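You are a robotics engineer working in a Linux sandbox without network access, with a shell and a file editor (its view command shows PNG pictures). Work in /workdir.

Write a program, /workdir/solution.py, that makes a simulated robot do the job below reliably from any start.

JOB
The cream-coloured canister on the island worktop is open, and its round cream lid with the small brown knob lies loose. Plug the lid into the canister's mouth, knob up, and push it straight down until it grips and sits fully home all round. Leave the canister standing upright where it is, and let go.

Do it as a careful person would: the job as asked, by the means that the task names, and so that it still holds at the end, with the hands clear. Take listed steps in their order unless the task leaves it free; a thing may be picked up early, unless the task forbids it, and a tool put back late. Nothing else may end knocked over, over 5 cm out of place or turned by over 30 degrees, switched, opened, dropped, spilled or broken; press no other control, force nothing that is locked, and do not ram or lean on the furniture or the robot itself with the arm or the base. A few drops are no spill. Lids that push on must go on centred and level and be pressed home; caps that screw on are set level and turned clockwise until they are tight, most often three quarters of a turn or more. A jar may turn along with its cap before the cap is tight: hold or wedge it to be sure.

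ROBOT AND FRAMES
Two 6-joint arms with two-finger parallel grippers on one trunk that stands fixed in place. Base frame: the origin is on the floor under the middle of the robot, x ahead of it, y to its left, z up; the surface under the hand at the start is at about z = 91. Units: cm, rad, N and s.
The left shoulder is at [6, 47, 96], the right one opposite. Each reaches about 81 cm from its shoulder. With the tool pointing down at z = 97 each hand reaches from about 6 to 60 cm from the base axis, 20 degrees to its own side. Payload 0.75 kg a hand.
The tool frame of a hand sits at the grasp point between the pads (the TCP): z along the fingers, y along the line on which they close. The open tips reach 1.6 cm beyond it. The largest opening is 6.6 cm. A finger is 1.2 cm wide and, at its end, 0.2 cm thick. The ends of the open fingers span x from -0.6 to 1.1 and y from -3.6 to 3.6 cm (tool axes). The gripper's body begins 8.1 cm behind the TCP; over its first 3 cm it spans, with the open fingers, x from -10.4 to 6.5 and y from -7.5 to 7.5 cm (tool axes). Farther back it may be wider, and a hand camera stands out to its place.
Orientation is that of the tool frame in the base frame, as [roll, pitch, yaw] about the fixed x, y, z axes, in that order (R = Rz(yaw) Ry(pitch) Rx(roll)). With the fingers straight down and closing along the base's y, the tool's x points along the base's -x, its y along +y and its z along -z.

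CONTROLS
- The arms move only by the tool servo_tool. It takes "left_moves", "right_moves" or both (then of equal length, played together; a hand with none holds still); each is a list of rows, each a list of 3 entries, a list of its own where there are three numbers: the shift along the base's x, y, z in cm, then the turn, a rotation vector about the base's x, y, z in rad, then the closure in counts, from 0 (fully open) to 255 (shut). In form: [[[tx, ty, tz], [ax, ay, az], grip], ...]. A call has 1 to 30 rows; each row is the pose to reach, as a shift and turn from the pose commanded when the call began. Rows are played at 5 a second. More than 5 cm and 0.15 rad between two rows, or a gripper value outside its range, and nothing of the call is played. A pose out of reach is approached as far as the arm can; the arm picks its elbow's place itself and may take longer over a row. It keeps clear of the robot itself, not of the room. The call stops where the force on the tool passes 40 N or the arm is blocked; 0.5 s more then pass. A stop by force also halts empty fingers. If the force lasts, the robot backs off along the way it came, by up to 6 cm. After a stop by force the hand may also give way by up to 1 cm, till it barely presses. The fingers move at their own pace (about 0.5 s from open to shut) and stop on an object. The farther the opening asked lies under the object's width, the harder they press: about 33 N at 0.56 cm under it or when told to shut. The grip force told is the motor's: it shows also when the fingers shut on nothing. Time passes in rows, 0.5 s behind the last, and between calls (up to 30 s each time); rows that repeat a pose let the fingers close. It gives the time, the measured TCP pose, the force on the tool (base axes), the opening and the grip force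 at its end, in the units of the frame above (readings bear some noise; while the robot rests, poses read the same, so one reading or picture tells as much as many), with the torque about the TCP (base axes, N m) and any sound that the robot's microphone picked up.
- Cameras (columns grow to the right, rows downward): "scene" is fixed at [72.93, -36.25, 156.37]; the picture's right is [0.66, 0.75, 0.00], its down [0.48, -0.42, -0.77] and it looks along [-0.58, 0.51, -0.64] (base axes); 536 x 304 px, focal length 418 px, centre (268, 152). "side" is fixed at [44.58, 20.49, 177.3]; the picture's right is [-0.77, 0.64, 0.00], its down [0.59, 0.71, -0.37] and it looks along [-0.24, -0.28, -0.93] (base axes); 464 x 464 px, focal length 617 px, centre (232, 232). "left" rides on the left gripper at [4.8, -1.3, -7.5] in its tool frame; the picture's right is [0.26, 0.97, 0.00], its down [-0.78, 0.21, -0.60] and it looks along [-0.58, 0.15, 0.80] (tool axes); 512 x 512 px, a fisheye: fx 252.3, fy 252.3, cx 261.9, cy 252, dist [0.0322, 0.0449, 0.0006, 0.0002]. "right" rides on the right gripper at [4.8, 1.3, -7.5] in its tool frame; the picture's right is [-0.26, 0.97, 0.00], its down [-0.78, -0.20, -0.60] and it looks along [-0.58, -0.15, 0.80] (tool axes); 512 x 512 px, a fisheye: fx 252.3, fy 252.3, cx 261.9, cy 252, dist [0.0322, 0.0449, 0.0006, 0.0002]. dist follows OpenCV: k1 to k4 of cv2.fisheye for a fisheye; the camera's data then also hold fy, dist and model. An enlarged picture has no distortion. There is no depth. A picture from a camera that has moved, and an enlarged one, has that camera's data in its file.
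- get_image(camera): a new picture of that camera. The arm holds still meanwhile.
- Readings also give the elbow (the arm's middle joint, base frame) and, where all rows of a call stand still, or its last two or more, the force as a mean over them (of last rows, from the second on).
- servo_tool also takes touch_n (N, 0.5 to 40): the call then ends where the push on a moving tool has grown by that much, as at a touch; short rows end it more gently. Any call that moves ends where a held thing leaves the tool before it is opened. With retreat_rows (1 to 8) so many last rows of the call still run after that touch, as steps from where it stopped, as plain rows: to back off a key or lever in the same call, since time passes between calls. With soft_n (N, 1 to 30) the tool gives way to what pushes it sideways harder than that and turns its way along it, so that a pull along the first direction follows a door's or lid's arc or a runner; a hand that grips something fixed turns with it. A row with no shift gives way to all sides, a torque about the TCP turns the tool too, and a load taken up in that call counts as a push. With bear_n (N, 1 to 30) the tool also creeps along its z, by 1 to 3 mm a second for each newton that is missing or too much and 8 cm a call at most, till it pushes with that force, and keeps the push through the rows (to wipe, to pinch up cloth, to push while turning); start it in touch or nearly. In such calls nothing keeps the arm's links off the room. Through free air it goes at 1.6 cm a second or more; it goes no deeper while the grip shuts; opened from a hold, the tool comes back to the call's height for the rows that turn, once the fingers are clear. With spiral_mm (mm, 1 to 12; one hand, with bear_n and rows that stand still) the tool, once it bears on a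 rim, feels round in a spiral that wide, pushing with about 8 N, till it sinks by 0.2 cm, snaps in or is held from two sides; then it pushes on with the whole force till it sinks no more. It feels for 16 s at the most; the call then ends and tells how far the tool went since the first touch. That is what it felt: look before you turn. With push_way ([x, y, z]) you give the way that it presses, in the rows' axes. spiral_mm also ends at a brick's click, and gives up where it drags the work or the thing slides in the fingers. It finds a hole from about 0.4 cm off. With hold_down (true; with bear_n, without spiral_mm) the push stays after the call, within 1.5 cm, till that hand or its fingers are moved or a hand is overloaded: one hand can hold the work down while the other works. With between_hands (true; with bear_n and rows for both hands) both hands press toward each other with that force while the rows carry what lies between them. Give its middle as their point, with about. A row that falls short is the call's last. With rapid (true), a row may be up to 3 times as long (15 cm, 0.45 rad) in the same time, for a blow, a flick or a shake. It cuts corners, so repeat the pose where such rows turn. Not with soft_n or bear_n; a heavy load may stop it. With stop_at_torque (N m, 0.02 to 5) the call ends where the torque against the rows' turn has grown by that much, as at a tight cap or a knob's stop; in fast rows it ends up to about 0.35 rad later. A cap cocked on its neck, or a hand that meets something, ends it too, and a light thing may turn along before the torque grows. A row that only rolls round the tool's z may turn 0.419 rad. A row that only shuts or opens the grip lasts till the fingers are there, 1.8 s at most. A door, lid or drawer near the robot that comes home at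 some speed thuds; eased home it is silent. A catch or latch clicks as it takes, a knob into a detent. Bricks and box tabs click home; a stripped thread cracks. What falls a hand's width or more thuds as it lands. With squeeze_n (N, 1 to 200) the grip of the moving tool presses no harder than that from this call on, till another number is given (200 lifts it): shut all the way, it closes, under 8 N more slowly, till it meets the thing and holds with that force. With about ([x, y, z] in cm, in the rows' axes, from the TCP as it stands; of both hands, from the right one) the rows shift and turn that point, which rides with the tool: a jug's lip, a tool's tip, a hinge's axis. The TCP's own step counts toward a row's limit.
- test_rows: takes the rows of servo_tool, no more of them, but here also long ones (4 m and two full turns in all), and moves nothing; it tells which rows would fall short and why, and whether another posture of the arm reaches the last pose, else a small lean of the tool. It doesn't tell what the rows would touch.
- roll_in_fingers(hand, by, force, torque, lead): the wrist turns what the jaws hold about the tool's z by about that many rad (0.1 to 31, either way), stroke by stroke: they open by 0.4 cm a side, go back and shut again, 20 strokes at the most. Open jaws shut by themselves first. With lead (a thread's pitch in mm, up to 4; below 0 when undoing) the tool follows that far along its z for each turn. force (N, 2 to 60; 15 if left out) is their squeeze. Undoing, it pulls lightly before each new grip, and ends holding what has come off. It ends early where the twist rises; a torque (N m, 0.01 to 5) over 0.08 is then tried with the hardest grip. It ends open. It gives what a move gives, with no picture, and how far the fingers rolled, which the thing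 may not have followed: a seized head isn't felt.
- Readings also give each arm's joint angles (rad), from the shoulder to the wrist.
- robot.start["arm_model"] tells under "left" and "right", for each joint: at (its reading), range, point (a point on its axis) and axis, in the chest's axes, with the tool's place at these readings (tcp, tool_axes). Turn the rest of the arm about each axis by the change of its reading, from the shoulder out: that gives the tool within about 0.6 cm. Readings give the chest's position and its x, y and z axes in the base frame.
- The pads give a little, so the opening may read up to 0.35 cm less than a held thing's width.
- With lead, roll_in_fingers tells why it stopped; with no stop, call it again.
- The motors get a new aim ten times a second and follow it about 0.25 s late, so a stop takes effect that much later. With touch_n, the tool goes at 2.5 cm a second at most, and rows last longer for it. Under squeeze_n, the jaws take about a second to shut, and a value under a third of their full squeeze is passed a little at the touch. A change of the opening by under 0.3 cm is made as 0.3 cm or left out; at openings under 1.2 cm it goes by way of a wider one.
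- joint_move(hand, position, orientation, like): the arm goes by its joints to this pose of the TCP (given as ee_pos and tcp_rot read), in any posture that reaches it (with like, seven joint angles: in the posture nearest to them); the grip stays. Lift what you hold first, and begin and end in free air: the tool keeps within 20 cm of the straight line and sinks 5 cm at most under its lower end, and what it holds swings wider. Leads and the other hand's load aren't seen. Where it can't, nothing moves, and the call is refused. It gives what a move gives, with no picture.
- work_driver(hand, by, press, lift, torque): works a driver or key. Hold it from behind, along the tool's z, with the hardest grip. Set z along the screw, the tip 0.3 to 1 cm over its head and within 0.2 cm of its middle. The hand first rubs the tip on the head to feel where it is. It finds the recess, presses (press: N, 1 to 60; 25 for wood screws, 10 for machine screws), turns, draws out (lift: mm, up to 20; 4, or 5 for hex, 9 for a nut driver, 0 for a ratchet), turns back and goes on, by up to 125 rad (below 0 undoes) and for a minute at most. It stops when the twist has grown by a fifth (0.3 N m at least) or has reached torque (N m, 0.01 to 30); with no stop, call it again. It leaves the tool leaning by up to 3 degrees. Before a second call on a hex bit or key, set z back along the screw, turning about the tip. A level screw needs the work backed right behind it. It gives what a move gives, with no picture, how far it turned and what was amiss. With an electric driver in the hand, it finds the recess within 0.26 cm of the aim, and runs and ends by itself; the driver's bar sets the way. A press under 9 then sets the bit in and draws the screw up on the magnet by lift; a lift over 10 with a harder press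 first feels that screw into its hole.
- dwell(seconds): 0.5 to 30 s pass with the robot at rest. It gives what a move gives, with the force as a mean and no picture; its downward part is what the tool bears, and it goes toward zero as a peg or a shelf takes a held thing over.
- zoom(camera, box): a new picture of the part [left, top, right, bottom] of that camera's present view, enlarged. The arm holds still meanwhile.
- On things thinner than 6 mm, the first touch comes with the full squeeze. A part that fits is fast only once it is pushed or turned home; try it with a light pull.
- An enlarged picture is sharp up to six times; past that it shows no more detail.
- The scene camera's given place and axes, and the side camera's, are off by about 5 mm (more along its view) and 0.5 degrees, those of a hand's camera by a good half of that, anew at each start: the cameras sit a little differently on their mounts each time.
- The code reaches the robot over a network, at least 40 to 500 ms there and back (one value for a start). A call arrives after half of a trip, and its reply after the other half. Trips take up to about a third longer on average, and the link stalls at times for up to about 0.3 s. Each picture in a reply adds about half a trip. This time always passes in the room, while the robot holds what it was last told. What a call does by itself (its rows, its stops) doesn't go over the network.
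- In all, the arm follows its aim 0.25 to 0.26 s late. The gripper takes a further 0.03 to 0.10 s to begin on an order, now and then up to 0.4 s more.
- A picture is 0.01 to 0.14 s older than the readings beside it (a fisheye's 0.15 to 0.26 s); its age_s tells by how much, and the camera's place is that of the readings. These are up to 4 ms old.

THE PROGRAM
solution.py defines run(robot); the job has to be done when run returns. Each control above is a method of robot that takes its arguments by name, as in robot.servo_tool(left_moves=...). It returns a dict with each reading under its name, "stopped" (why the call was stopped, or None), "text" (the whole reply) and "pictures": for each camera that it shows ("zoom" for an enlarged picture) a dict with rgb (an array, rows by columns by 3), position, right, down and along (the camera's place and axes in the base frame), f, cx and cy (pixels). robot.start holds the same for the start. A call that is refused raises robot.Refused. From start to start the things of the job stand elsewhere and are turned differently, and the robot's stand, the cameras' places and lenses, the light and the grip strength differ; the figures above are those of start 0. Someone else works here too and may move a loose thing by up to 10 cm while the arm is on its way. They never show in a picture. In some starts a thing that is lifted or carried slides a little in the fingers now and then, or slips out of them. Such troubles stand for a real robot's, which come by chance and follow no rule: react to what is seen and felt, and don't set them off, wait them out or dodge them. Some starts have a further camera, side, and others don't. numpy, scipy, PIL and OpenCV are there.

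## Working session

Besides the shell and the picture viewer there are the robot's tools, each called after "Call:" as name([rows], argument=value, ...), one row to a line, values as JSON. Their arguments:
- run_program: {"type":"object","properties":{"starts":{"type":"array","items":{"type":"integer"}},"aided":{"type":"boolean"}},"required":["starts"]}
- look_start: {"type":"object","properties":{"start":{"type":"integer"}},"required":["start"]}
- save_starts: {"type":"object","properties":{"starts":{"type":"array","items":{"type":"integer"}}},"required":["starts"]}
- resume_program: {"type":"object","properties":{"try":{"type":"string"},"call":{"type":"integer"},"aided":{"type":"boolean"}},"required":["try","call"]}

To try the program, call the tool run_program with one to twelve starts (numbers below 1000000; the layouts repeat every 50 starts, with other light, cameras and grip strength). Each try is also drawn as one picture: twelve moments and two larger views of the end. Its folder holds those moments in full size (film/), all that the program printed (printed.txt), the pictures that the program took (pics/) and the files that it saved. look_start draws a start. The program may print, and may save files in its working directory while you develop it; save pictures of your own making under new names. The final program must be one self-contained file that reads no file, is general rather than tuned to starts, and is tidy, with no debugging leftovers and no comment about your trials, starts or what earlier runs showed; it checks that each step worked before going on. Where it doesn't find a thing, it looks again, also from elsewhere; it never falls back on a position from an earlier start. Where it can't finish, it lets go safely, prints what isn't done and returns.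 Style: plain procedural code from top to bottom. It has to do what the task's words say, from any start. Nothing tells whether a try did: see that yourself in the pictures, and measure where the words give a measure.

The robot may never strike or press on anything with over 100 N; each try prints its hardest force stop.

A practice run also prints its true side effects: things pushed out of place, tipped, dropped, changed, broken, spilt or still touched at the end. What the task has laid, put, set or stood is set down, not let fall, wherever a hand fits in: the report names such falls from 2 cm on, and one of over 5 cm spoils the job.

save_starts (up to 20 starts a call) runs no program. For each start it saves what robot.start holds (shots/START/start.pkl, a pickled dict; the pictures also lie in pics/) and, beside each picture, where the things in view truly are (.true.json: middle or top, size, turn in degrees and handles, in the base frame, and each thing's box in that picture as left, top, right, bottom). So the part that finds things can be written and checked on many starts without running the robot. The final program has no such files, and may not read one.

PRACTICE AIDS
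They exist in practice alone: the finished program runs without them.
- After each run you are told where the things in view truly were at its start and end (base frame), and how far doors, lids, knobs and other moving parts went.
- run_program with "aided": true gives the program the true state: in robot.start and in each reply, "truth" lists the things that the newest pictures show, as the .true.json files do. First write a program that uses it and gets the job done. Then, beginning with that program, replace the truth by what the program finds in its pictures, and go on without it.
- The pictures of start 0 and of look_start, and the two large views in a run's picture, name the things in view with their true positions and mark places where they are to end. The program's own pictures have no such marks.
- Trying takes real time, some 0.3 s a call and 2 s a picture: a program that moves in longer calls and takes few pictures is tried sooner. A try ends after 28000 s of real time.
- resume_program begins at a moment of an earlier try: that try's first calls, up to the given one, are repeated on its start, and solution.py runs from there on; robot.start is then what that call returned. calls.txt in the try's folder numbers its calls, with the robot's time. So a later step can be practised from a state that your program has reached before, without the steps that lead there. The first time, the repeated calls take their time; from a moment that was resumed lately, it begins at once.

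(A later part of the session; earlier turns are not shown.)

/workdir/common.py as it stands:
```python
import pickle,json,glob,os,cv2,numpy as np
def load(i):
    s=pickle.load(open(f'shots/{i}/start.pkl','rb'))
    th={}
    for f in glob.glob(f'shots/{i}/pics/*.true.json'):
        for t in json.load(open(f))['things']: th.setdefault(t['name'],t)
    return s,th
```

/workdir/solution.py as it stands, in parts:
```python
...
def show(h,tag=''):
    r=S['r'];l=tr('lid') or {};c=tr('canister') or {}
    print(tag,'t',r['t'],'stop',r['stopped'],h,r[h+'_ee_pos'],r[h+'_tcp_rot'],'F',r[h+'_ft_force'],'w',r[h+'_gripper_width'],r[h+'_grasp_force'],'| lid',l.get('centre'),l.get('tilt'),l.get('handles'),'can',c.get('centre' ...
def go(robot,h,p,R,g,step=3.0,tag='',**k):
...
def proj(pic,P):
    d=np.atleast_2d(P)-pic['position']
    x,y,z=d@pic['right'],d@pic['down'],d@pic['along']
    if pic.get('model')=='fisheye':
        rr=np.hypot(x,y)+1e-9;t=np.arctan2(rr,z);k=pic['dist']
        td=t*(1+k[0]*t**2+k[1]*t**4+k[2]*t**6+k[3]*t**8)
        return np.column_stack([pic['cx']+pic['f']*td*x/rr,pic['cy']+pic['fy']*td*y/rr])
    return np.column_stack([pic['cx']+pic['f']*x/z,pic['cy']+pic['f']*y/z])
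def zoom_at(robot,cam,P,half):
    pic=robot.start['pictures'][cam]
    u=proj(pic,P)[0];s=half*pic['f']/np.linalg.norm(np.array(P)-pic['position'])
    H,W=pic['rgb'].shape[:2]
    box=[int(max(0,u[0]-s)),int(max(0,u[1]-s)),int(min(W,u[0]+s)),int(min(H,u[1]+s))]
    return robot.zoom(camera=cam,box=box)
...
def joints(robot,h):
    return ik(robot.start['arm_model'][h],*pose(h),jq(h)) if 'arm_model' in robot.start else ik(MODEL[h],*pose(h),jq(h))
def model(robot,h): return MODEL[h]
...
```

View /workdir/my/m.png

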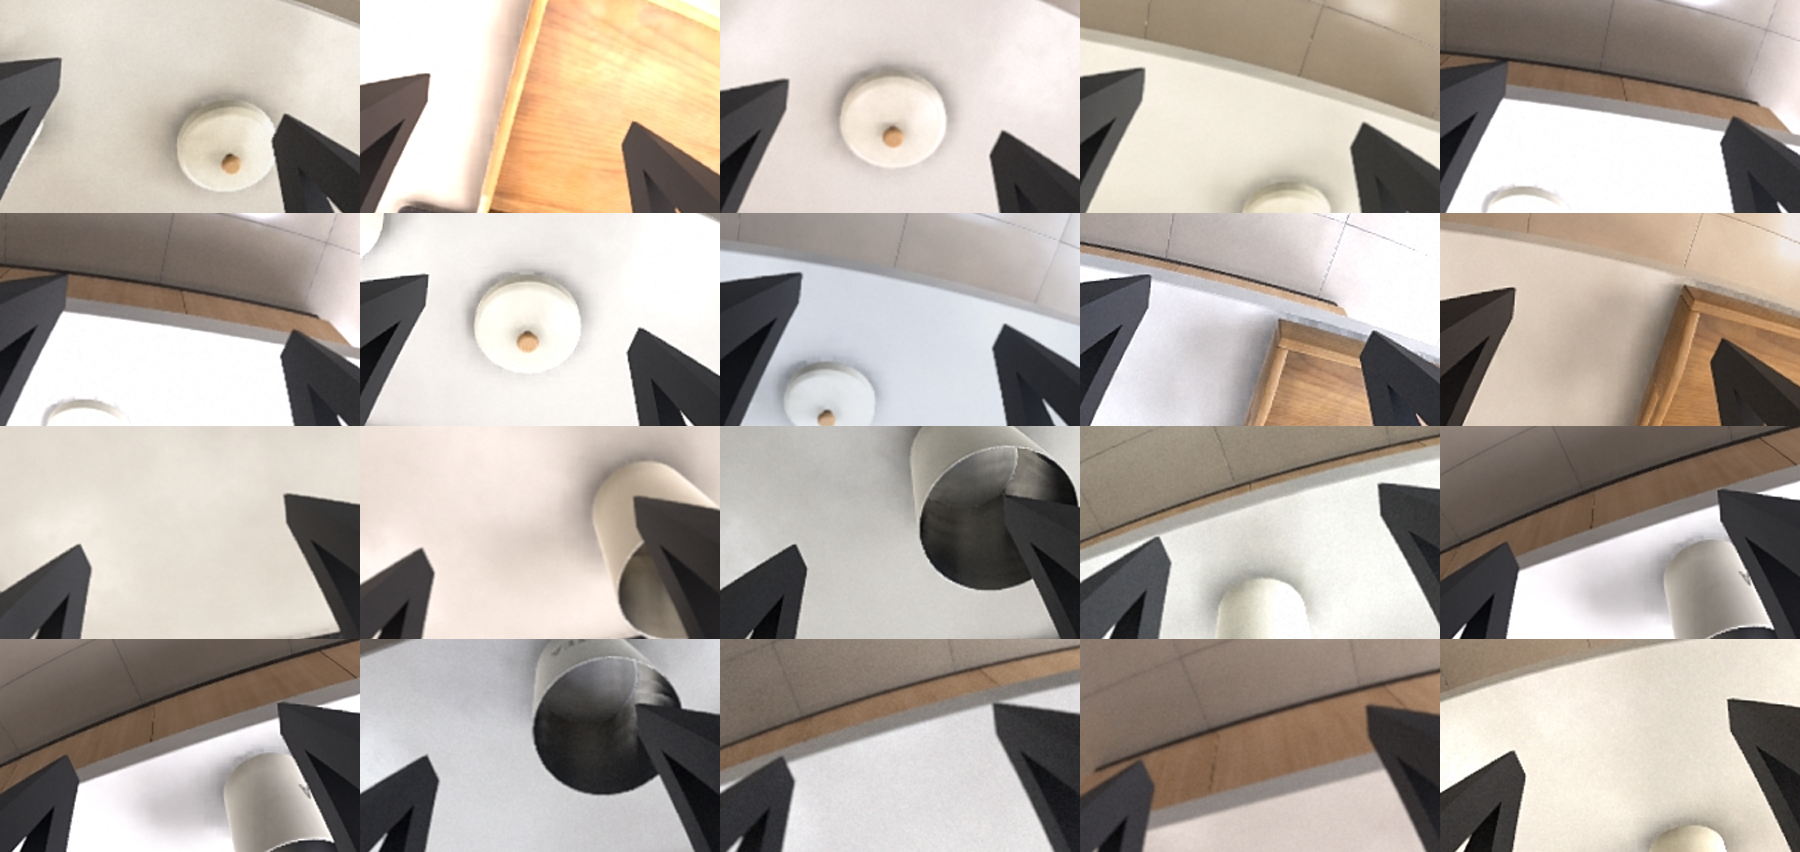

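```bash
mkdir -p /workdir/src; cd /workdir/src; cat > a_head.py <<'E'
"""Put the knobbed lid on the open canister and press it home.

Lengths are in cm and angles in rad, in the robot's base frame, unless said otherwise.
"""
import cv2
import numpy as np
from scipy import ndimage
from scipy.spatial.transform import Rotation

UP = np.array([0.0, 0.0, 1.0])
OTHER = {"left": "right", "right": "left"}

# The things. Profiles are (radius, height) pairs, with heights from the middle of the knob.
TABLE_Z = 91.0
RIM_Z = TABLE_Z + 13.5
CAN_RADIUS = 5.3
MOUTH_RADIUS = 5.22
LID_RADIUS = 5.6
KNOB_RADIUS = 1.05
KNOB_HEIGHT = 3.85          # middle of the knob over the lower edge of the lid's skirt
SEAT_DEPTH = 1.4            # the skirt reaches so far under the rim when the lid is home
LID_PROFILE = np.array([[5.6, -3.85], [5.6, -3.72], [5.52, -2.3], [5.1, -1.85], [0.5, -1.25]])
KNOB_PROFILE = np.array([[0.5, -0.6], [0.98, -0.2], [1.05, 0.0], [0.98, 0.22], [0.6, 0.48], [0.1, 0.55]])

# The arms.
JOINTS = [0, 1, 3, 4, 5, 6]                                  # the joints that turn
JOINT_PLAY = np.array([4, 18, 12, 4, 5, 4]) * 1e-3           # half of the friction's dead band
KNOB_IN_TOOL = np.array([0.0, 0.0, 0.7])                     # where the pads hold the knob
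MAX_SPAN = 57.5                                              # from shoulder to wrist
TRAVEL_Z = RIM_Z + KNOB_HEIGHT + 4.0                         # a held lid clears the canister
TILTS = np.radians([40, 46, 52, 58, 64])
SWINGS = np.radians([0, -15, 15, -30, 30, -45, 45])
OPEN, SHUT = 0, 255


class Setback(Exception):
    """A step did not work; the job goes on from a fresh look."""


def turn(vector):
    return Rotation.from_rotvec(vector).as_matrix()


def turn_between(start, goal):
    return Rotation.from_matrix(goal @ start.T).as_rotvec()


def unit(vectors):
    return vectors / (np.linalg.norm(vectors, axis=-1, keepdims=True) + 1e-12)


E
cat > c_arm.py <<'E'
# ---------------------------------------------------------------- arm geometry

def tool_pose(state, hand):
    reading = state["reading"]
    return (np.array(reading[hand + "_ee_pos"]),
            Rotation.from_euler("xyz", reading[hand + "_tcp_rot"]).as_matrix())


def shoulder(state, hand):
    return np.array(state["model"][hand]["point"][1]) + state["chest"]


def bearing(state, hand, point):
    """Direction and distance of a point from the shoulder, seen from above."""
    dx, dy = point[:2] - shoulder(state, hand)[:2]
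    return np.arctan2(dy, dx), np.hypot(dx, dy)


def tool_axes(heading, tilt):
    """Fingers leaning from straight down toward the heading, and closing level."""
    along = np.array([np.sin(tilt) * np.cos(heading), np.sin(tilt) * np.sin(heading), -np.cos(tilt)])
    across = np.array([-np.sin(heading), np.cos(heading), 0.0])
    return np.column_stack([np.cross(across, along), across, along])


def forward(state, hand, angles):
    """Tool place, tool axes and Jacobian at these joint angles."""
    model = state["model"][hand]
    axes, shift, lines = np.eye(3), state["chest"].copy(), []
    for joint, angle in zip(JOINTS, angles):
        axis, point = unit(np.array(model["axis"][joint])), np.array(model["point"][joint])
        lines.append((axes @ axis, axes @ point + shift))
        step = turn(axis * (angle - model["at"][joint]))
        shift = shift + axes @ (point - step @ point)
        axes = axes @ step
    place = axes @ model["tcp"] + shift
    jacobian = np.array([np.r_[np.cross(axis, place - point), axis] for axis, point in lines]).T
    return place, axes @ np.array(model["tool_axes"]).T, jacobian


def inverse(state, hand, place, axes):
    """Joint angles for a tool pose near the present one."""
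    angles = np.array(state["reading"][hand + "_joint angles"])[JOINTS]
    weight = np.array([1, 1, 1, 20, 20, 20])
    for _ in range(20):
        at, at_axes, jacobian = forward(state, hand, angles)
        jacobian = jacobian * weight[:, None]
        error = np.r_[place - at, turn_between(at_axes, axes)] * weight
        step = np.linalg.solve(jacobian.T @ jacobian + 0.05 * np.eye(6), jacobian.T @ error)
        angles = angles + step / max(1.0, np.abs(step).max() / 0.3)
        if np.abs(step).max() < 2e-5:
            break
    return angles


def swept(state, hand, start, goal, fractions):
    """Places and axes on the way between two poses, going round the shoulder."""
    (angle0, radius0), (angle1, radius1) = bearing(state, hand, start[0]), bearing(state, hand, goal[0])
    angle = angle0 + fractions * (angle1 - angle0)
    radius = radius0 + fractions * (radius1 - radius0)
    x, y, _ = shoulder(state, hand)
    places = np.column_stack([x + radius * np.cos(angle), y + radius * np.sin(angle),
                              start[0][2] + fractions * (goal[0][2] - start[0][2])])
    local0, local1 = turn(-angle0 * UP) @ start[1], turn(-angle1 * UP) @ goal[1]
    return places, turn(np.outer(angle, UP)) @ turn(np.outer(fractions, turn_between(local0, local1))) @ local0


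def hand_length(state, hand):
    model = state["model"][hand]
    return np.linalg.norm(np.array(model["tcp"]) - model["point"][5])


def span(state, hand, pose):
    """How far the wrist is from the shoulder."""
    return np.linalg.norm(pose[0] - hand_length(state, hand) * pose[1][:, 2] - shoulder(state, hand))


def within_reach(state, hand, pose, limit):
    """The pose, drawn toward the shoulder at the same height till the span is within the limit."""
    place, axes = pose
    inward = unit((shoulder(state, hand) - place) * [1, 1, 0])
    for _ in range(80):
        if span(state, hand, (place, axes)) <= limit:
            break
        place = place + 0.5 * inward
    return place, axes


def above(state, hand, pose):
    """The pose at travelling height from which the hand comes down to this one."""
    return within_reach(state, hand, (np.r_[pose[0][:2], max(TRAVEL_Z, pose[0][2])], pose[1]), MAX_SPAN - 1.5)


def holding_pose(knob, axes):
    return knob - axes @ KNOB_IN_TOOL, axes


def standoff(pose, distance):
    return pose[0] - distance * pose[1][:, 2] + 0.25 * distance * UP, pose[1]


def hover_pose(state, hand, can, tilt):
    axes = tool_axes(bearing(state, hand, can)[0], tilt)
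    return np.r_[can[:2], TRAVEL_Z], axes


# ---------------------------------------------------------------- planning

def hand_outline():
    """Points on the open gripper and the wrist, in tool axes."""
    slices = [(1.6, -0.6, 0.6, 3.6), (-1.5, -1.5, 1.5, 4.8), (-5.0, -2.5, 2.5, 6.5), (-8.1, -10.4, 6.5, 7.5),
              (-11.1, -10.4, 6.5, 7.5), (-15.0, -4.5, 4.5, 4.5), (-20.0, -4.5, 4.5, 4.5)]
    return np.array([[x, y, z] for z, low, high, half in slices
                     for x in np.linspace(low, high, 4) for y in np.linspace(-half, half, 5)])


HAND_OUTLINE = hand_outline()


def clearance(state, hand, start, goal, can):
    """Least distance of the gripper, the forearm and a held lid from the canister on this way."""
    places, axes = swept(state, hand, start, goal, np.linspace(0, 1, 7))
    wrists = places - hand_length(state, hand) * axes[:, :, 2]
    inward = unit((shoulder(state, hand) - wrists) * [1, 1, 0])
    forearm = np.concatenate([wrists + k * (inward - 0.15 * UP) for k in range(0, 31, 5)])
    gripper = (places[:, None] + HAND_OUTLINE @ axes.transpose(0, 2, 1)).reshape(-1, 3)
    skirt = places + axes @ KNOB_IN_TOOL - KNOB_HEIGHT * UP

    def distance(points, radius):
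        beside = np.linalg.norm(points[:, :2] - can[:2], axis=1) - CAN_RADIUS - radius
        return np.maximum(beside, points[:, 2] - RIM_Z).min()

    return min(distance(gripper, 0.0), distance(forearm, 0.0) - 3.5, distance(skirt, LID_RADIUS))


def stretch_cost(state, hand, pose):
    length = span(state, hand, pose)
    return np.inf if length > MAX_SPAN else 0.4 * max(0.0, length - 54.0)


def closeness_cost(distance):
    return np.inf if distance < 0.8 else max(0.0, 4.0 - distance)


def best_grip(state, hand, knob, can, tilts, to_place):
    """Cost and pose of the easiest grip on the knob; to_place, it must also reach over the canister."""
    best = np.inf, None
    for tilt in tilts:
        tilt_cost = 6.0 * (tilt - TILTS[0])
        if to_place:
            tilt_cost += stretch_cost(state, hand, hover_pose(state, hand, can, tilt))
        for swing in SWINGS:
            pose = holding_pose(knob, tool_axes(bearing(state, hand, knob)[0] + swing, tilt))
            cost = tilt_cost + 1.5 * abs(swing) + stretch_cost(state, hand, pose)
            if cost < best[0] and knob[2] < RIM_Z:
                cost += closeness_cost(min(clearance(state, hand, pose, above(state, hand, pose), can),
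                                           clearance(state, hand, pose, standoff(pose, 6.0), can)))
            if cost < best[0]:
                best = cost, pose
    return best


def tilt_of(pose):
    return np.arccos(-pose[1][2, 2])


def plan(state, knob, can, spots):
    """The hand, its grip and where it sets the lid down for the other hand (None: on the canister)."""
    best = np.inf, None
    for hand in OTHER:
        cost, grip = best_grip(state, hand, knob, can, TILTS, True)
        if cost < best[0]:
            best = cost, (hand, grip, None)
    placer = min(OTHER, key=lambda hand: bearing(state, hand, can)[1])
    for giver in OTHER:
        grips = [best_grip(state, giver, knob, can, [tilt], False) for tilt in TILTS]
        least = 2.0 + min(cost for cost, _ in grips)
        for spot in spots if least < best[0] else []:
            onward = 0.05 * np.linalg.norm(spot - knob) + best_grip(state, placer, spot, can, TILTS, True)[0]
            for tilt, (cost, grip) in zip(TILTS, grips):
                cost += 2.0 + onward
                if cost >= best[0]:
                    continue
                laying_cost, laying = best_grip(state, giver, spot, can, [tilt], False)
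                cost += laying_cost - 6.0 * (tilt - TILTS[0])
                if cost < best[0] and knob[2] < RIM_Z:
                    cost += closeness_cost(clearance(state, giver, grip, laying, can))
                if cost < best[0]:
                    best = cost, (giver, grip, laying)
    if best[1] is None:
        raise Setback("there is no clear way to bring the lid to the canister")
    return best[1]


# ---------------------------------------------------------------- moving

def play_rows(state, hand, shifts, turns):
    rows = [[shift.tolist(), rotation.tolist(), state["grip"][hand]] for shift, rotation in zip(shifts, turns)]
    try:
        reply = state["robot"].servo_tool(**{hand + "_moves": rows})
    except state["robot"].Refused as refusal:
        raise Setback(f"a move was refused: {refusal}")
    state["reading"] = reply
    state["snapped"] = state["snapped"] or "snap" in reply["text"]
    if reply["stopped"]:
        state["slack"][hand][:] = 0.0
        raise Setback(f"a move was stopped: {reply['stopped']}")


def travel(state, hand, goal, stride=2.4):
    """A smooth move that ends within a centimetre or so of the goal."""
    start = tool_pose(state, hand)
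    distance = np.linalg.norm(goal[0] - start[0])
    angle = np.linalg.norm(turn_between(start[1], goal[1]))
    count = int(np.clip(np.ceil(max(distance / stride, angle / 0.06)), 2, 30))
    time = np.arange(1, count + 1) / count
    places, axes = swept(state, hand, start, goal, time - 0.5 * np.sin(2 * np.pi * time) / (2 * np.pi))
    play_rows(state, hand, places - start[0], Rotation.from_matrix(axes @ start[1].T).as_rotvec())
    places, axes = swept(state, hand, start, goal, np.array([max(0.0, 1.0 - 4.0 / (distance + 1e-6)), 1.0]))
    last_stretch = inverse(state, hand, places[1], axes[1]) - inverse(state, hand, places[0], axes[0])
    state["slack"][hand] = np.clip(state["slack"][hand] * (distance < 4.0) + last_stretch / JOINT_PLAY, -1, 1)


def nudge(state, hand, goal):
    """A short move that also takes up the dead band of each joint that has to turn back."""
    angles = inverse(state, hand, *tool_pose(state, hand))
    jacobian = forward(state, hand, angles)[2]
    wanted = inverse(state, hand, *goal) - angles
    wanted[np.abs(wanted) * np.maximum(np.linalg.norm(jacobian[:3], axis=0), 5.0) < 0.025] = 0.0
    way = np.sign(wanted)
    order = wanted + np.abs(way) * (1.15 * way - state["slack"][hand]) * JOINT_PLAY * 0.5
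    twist = jacobian @ order
    count = int(np.clip(np.ceil(max(np.linalg.norm(twist[:3]) / 0.7, np.linalg.norm(twist[3:]) / 0.04)), 1, 30))
    fractions = np.arange(1, count + 1) / count
    play_rows(state, hand, np.outer(fractions, twist[:3]), np.outer(fractions, twist[3:]))
    moved = inverse(state, hand, *tool_pose(state, hand)) - angles
    state["slack"][hand] = np.clip(state["slack"][hand] + (order - moved) / JOINT_PLAY, -1, 1)


def settle(state, hand, goal, tolerance, tries=6):
    """Nudges till the readings are at the goal, to the tolerance sideways and twice that in height."""
    for _ in range(tries):
        place, axes = tool_pose(state, hand)
        error = goal[0] - place
        if (np.hypot(*error[:2]) < tolerance and abs(error[2]) < 2 * tolerance
                and np.linalg.norm(turn_between(axes, goal[1])) < 0.02):
            break
        nudge(state, hand, goal)


def set_grip(state, hand, grip):
    state["grip"][hand] = grip
    play_rows(state, hand, np.zeros((1, 3)), np.zeros((1, 3)))


def holds_knob(state, hand):
    return state["grip"][hand] == SHUT and 1.4 < state["reading"][hand + "_gripper_width"] < 2.5


def rise(state, hand):
    """Up to travelling height, unless the hand is there already."""
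    pose = tool_pose(state, hand)
    if pose[0][2] < TRAVEL_Z - 1.5:
        travel(state, hand, above(state, hand, pose))


def park(state, hand):
    """Out of the other arm's way, high and in front of its own shoulder."""
    rise(state, hand)
    place = tool_pose(state, hand)[0]
    side = np.sign(shoulder(state, hand)[1])
    if side * place[1] < 36.0:
        goal = np.r_[shoulder(state, hand)[:2] + [26.0, -5.0 * side], TRAVEL_Z + 5.0]
        travel(state, hand, (goal, tool_axes(bearing(state, hand, goal)[0], np.radians(25))), stride=3.0)


def lookout_pose(state, hand, point):
    """A pose from which the hand's camera looks down at the point, past the fingertips."""
    heading = bearing(state, hand, point)[0]
    axes = tool_axes(heading, np.radians(55))
    place = np.r_[point[:2] - 18.0 * np.array([np.cos(heading), np.sin(heading)]), RIM_Z + 15.0]
    return within_reach(state, hand, (place, axes), MAX_SPAN - 2.0)


E
cat > z_aided.py <<'E'
import pickle
def proj(pic,P):
    d=np.atleast_2d(P)-pic['position']
    x,y,z=d@pic['right'],d@pic['down'],d@pic['along']
    if pic.get('model')=='fisheye':
        rr=np.hypot(x,y)+1e-9;t=np.arctan2(rr,z);k=pic['dist']
        td=t*(1+k[0]*t**2+k[1]*t**4+k[2]*t**6+k[3]*t**8)
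        return np.column_stack([pic['cx']+pic['f']*td*x/rr,pic['cy']+pic['fy']*td*y/rr])
    return np.column_stack([pic['cx']+pic['f']*x/z,pic['cy']+pic['f']*y/z])
def run(robot):
    state={'robot':robot,'reading':robot.start,'model':robot.start['arm_model'],'chest':np.array(robot.start['chest position']),
       'slack':{h:np.zeros(6) for h in OTHER},'grip':{h:OPEN for h in OTHER},'snapped':False}
    T={};DATA=[]
    def upd(r):
        for t in r.get('truth',[]):
            if t['name'] in('lid','canister'): T[t['name']]=t
    def knob(): upd(state['reading']);return np.array(T['lid']['handles'][0])-[0,0,.05]
    def can(): upd(state['reading']);return np.r_[T['canister']['centre'][:2],RIM_Z]
    def say(tag,h):
        r=state['reading'];upd(r)
        print(tag,r['t'],h,'span%.1f'%span(state,h,tool_pose(state,h)),'F',r[h+'_ft_force'],'w',r[h+'_gripper_width'],'lid',T['lid']['centre'],T['lid']['tilt'],'can',T['canister']['centre'],T['canister']['tilt'],r.get('heard',''))
    def shoot(tag,h,cams,P,half):
        pics={}
        for c in cams:
            if c not in robot.start['pictures']: continue
            if c in OTHER:
                r=robot.get_image(camera=c);pic=pics[c]=r['pictures'][c];upd(r)
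                if c==h: continue
            else: pic=robot.start['pictures'][c]
            pts=proj(pic,P+half*unit(np.random.default_rng(0).normal(size=(200,3))))
            H,W=pic['rgb'].shape[:2];lo=np.maximum(pts.min(0),0);hi=np.minimum(pts.max(0),[W,H])
            try: r=robot.zoom(camera=c,box=[int(lo[0]),int(lo[1]),int(hi[0]),int(hi[1])])
            except robot.Refused as e: print(e);continue
            pics[c+'_zoom']=r['pictures']['zoom'];upd(r)
        DATA.append(dict(tag=tag,hand=h,pics=pics,truth=dict(T),reading={k:v for k,v in state['reading'].items() if k!='pictures'}))
    def pick(h,grip):
        park(state,OTHER[h])
        rise(state,h);travel(state,h,above(state,h,standoff(grip,6)),3.0);travel(state,h,standoff(grip,6));say('standoff',h)
        shoot('standoff',h,[h],None,0)
        settle(state,h,standoff(holding_pose(knob(),grip[1]),2),0.2)
        shoot('near',h,[h],None,0)
        settle(state,h,holding_pose(knob(),grip[1]),0.1)
        set_grip(state,h,SHUT);say('grip',h);shoot('gripped',h,[h],None,0)
    try:
        upd(robot.start)
        if 'lid' not in T:
            travel(state,'left',lookout_pose(state,'left',np.array([50,10.,95])),3.0);upd(robot.get_image(camera='left'))
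        if 'lid' not in T: print('no lid');return
        shoot('survey_lid',None,['scene','side'],knob()-[0,0,2],8)
        shoot('survey_can',None,['scene','side'],can(),8)
        for rounds in range(3):
            k=knob()
            spots=[np.array([x,y,k[2]]) for x in k[0]+np.arange(-8,9,2) for y in np.arange(-14,21,2.)]
            h,grip,lay=plan(state,k,can(),spots)
            print('plan',h,np.degrees(tilt_of(grip)).round(),lay and lay[0].round(1))
            pick(h,grip)
            if lay is None: break
            p,R=tool_pose(state,h);z0=p[2]
            travel(state,h,(p+3*UP,R),1.2);travel(state,h,(np.r_[lay[0][:2],z0+2.5],lay[1]),1.6);say('carried',h)
            for z in (1.0,0.4,-0.1,-0.3): nudge(state,h,(np.r_[lay[0][:2],z0+z],lay[1]))
            say('down',h)
            set_grip(state,h,OPEN);travel(state,h,standoff(tool_pose(state,h),5));say('off',h)
            shoot('laid',h,[h],None,0);park(state,h)
        tilt=tilt_of(grip)
        rise(state,h);say('risen',h)
        travel(state,h,hover_pose(state,h,can(),tilt));say('over',h)
        travel(state,OTHER[h],lookout_pose(state,OTHER[h],can()),3.0)
        cams=[h,OTHER[h],'scene','side']
        shoot('high',h,cams,can()+3*UP,10)
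        R=hover_pose(state,h,can(),tilt)[1]
        def goal(gap):
            c=np.array(T['lid']['centre']);upd(state['reading']);c=np.array(T['lid']['centre'])
            return tool_pose(state,h)[0]+can()+(gap+2.2)*UP-c,R
        settle(state,h,goal(1.4),0.1);say('low',h)
        shoot('low',h,cams,can()+2*UP,9)
        g=goal(0)
        settle(state,h,(g[0]+.5*UP,R),0.05);say('lower',h)
        for z in (0.1,-0.4,-0.9):
            nudge(state,h,(g[0]+z*UP,R));say('in %.1f %s'%(z,(tool_pose(state,h)[0]-g[0]).round(2)),h)
        shoot('entered',h,cams[:2],can()+1*UP,9)
        pushed=0
        for i in range(14):
            play_rows(state,h,np.array([[0,0,-.5]]),np.zeros((1,3)));pushed+=.5
            if state['snapped']: break
        say('pressed %.1f'%pushed,h)
        play_rows(state,h,np.array([[0,0,-.5]]),np.zeros((1,3)));say('more',h)
        play_rows(state,h,np.outer([.33,.66,1],UP*pushed),np.zeros((3,3)));say('eased',h)
        set_grip(state,h,OPEN);say('open',h)
        travel(state,h,standoff(tool_pose(state,h),6));say('off',h)
        shoot('final',h,cams,can()+1*UP,9)
    except Setback as e:
        print('SETBACK',e)
    finally:
        pickle.dump(DATA,open('data.pkl','wb'))
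E
cat a_head.py c_arm.py z_aided.py > ../solution.py; cd ..; cat > tplan.py <<'E'
from common import *
import time
exec(open('src/a_head.py').read()+open('src/c_arm.py').read())
for i in range(50):
    s,th=load(i)
    if 'lid' not in th: continue
    state={'reading':s,'model':s['arm_model'],'chest':np.array(s['chest position'])}
    k=np.array(th['lid']['handles'][0]);c=np.r_[th['canister']['centre'][:2],RIM_Z]
    spots=[np.array([x,y,k[2]]) for x in k[0]+np.arange(-8,9,2) for y in np.arange(-14,21,2.)]
    t=time.time();h,g,lay=plan(state,k,c,spots);t=time.time()-t
    sw=lambda h,g:round(np.degrees(np.arctan2(g[1][1,2],g[1][0,2])-bearing(state,h,g[0])[0]))
    o='%d %s %s %s t%d sw%d'%(i,k[:2],c[:2],h,round(np.degrees(tilt_of(g))),sw(h,g))
    if lay:
        k2=lay[0]+lay[1]@KNOB_IN_TOOL;h2,g2,l2=plan(state,k2,c,spots)
        o+=' -> %s sw%d | %s t%d sw%d %s clr %.1f'%(k2[:2].round(),sw(h,lay),h2,round(np.degrees(tilt_of(g2))),sw(h2,g2),l2 is not None,clearance(state,h2,g2,above(state,h2,g2),c))
    print(o,'%.1fs'%t)
E
python3 tplan.py
```

```text
0 [40. 12.] [41.3 -8.8] left t40 sw0 -> [32. 12.] sw0 | right t40 sw0 False clr 4.1 1.9s
1 [40. 22.] [40.6 -3.7] left t52 sw0 0.0s
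2 [55. 17.] [44.9 -9.7] left t64 sw0 1.4s
3 [45. 12.] [ 39.1 -14.3] left t40 sw0 -> [37. 10.] sw0 | right t40 sw-15 False clr 4.6 1.7s
5 [50.  7.] [ 42.  -27.1] right t52 sw0 0.0s
6 [50. 12.] [39.3 -4. ] left t46 sw0 0.0s
7 [40. 12.] [ 46.4 -12.1] right t46 sw0 0.0s
8 [40. 12.] [ 34.1 -16. ] right t52 sw-15 1.7s
9 [45. 17.] [51.1 -6.5] left t40 sw0 -> [41. 10.] sw0 | right t46 sw0 False clr 4.4 1.5s
10 [45. 12.] [ 52.3 -21.6] right t52 sw0 0.0s
11 [50. 12.] [ 38.1 -14.6] left t64 sw0 1.7s
12 [50. 12.] [ 52.9 -20.1] left t40 sw0 -> [44.  6.] sw0 | right t40 sw0 False clr 9.6 1.0s
13 [50. 17.] [ 47.4 -18.8] left t40 sw0 -> [44.  6.] sw0 | right t40 sw0 False clr 4.8 1.3s
14 [50. 12.] [ 49.  -13.7] left t40 sw0 -> [42.  6.] sw0 | right t40 sw0 False clr 4.1 1.5s
15 [40. 12.] [ 30.  -20.1] left t40 sw0 -> [32. 12.] sw0 | right t40 sw-15 False clr 4.7 1.9s
16 [50. 12.] [ 46.6 -19.9] left t40 sw0 -> [44.  6.] sw0 | right t40 sw0 False clr 5.2 1.4s
17 [50. 12.] [ 39.  -17.8] left t40 sw0 -> [42.  8.] sw0 | right t40 sw-15 False clr 4.2 1.7s
18 [55.  7.] [47.4 -9.3] left t40 sw0 -> [47. 10.] sw0 | right t64 sw-30 False clr 4.1 1.8s
19 [40. 12.] [ 51.  -18.5] right t46 sw0 0.0s
21 [45. 12.] [53.8 -6.5] right t58 sw0 0.0s
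22 [40. 12.] [48.8 -8. ] right t46 sw0 0.0s
23 [40. 12.] [31.7 -9.3] left t52 sw0 0.0s
24 [50.  7.] [ 51.7 -15.2] right t52 sw-15 1.5s
25 [45.  7.] [54.2 -6.8] right t52 sw-15 1.4s
26 [45. 17.] [45.9 -9.1] left t40 sw0 -> [37. 10.] sw0 | right t40 sw0 False clr 4.1 2.1s
27 [45. 12.] [ 41.8 -10.3] left t40 sw0 -> [37. 10.] sw0 | right t40 sw-15 False clr 4.1 2.2s
28 [45. 12.] [39.8 -3. ] left t46 sw0 0.0s
29 [50.  7.] [ 54.3 -13.4] right t52 sw0 1.5s
30 [45.  7.] [39.4 -9.6] left t64 sw0 2.3s
31 [50. 12.] [ 58.5 -17.9] right t58 sw0 1.0s
32 [45. 17.] [50.9 -8.6] left t40 sw0 -> [41. 10.] sw0 | right t46 sw0 False clr 5.4 1.7s
33 [50. 12.] [ 59.3 -18.2] right t58 sw0 0.8s
35 [50.  7.] [ 44.8 -25.5] right t52 sw0 0.0s
37 [45. 17.] [ 56.7 -12.9] left t40 sw0 -> [41. 12.] sw0 | right t52 sw0 False clr 13.4 0.8s
38 [55. 12.] [ 61.9 -18.3] left t40 sw0 -> [49.  6.] sw0 | right t52 sw0 False clr 12.5 0.8s
39 [45. 12.] [ 48.9 -11.5] left t40 sw0 -> [41.  8.] sw0 | right t40 sw0 False clr 4.3 1.5s
41 [50. 12.] [ 61.9 -15.5] right t64 sw0 0.6s
42 [45.  7.] [ 44.4 -11. ] left t40 sw0 -> [37. 10.] sw0 | right t40 sw0 False clr 3.7 1.9s
43 [45. 12.] [45.3 -3.1] left t58 sw0 0.0s
44 [50. 17.] [41.2  3.4] left t40 sw0 0.0s
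45 [50. 12.] [ 57.5 -17.1] right t58 sw0 1.0s
46 [50. 17.] [ 55.7 -10.1] left t40 sw0 -> [44. 10.] sw0 | right t52 sw0 False clr 8.1 1.3s
47 [50.  7.] [ 43.6 -23.6] right t52 sw0 0.0s
48 [50.  7.] [ 40.2 -19.1] right t58 sw-15 1.4s
```

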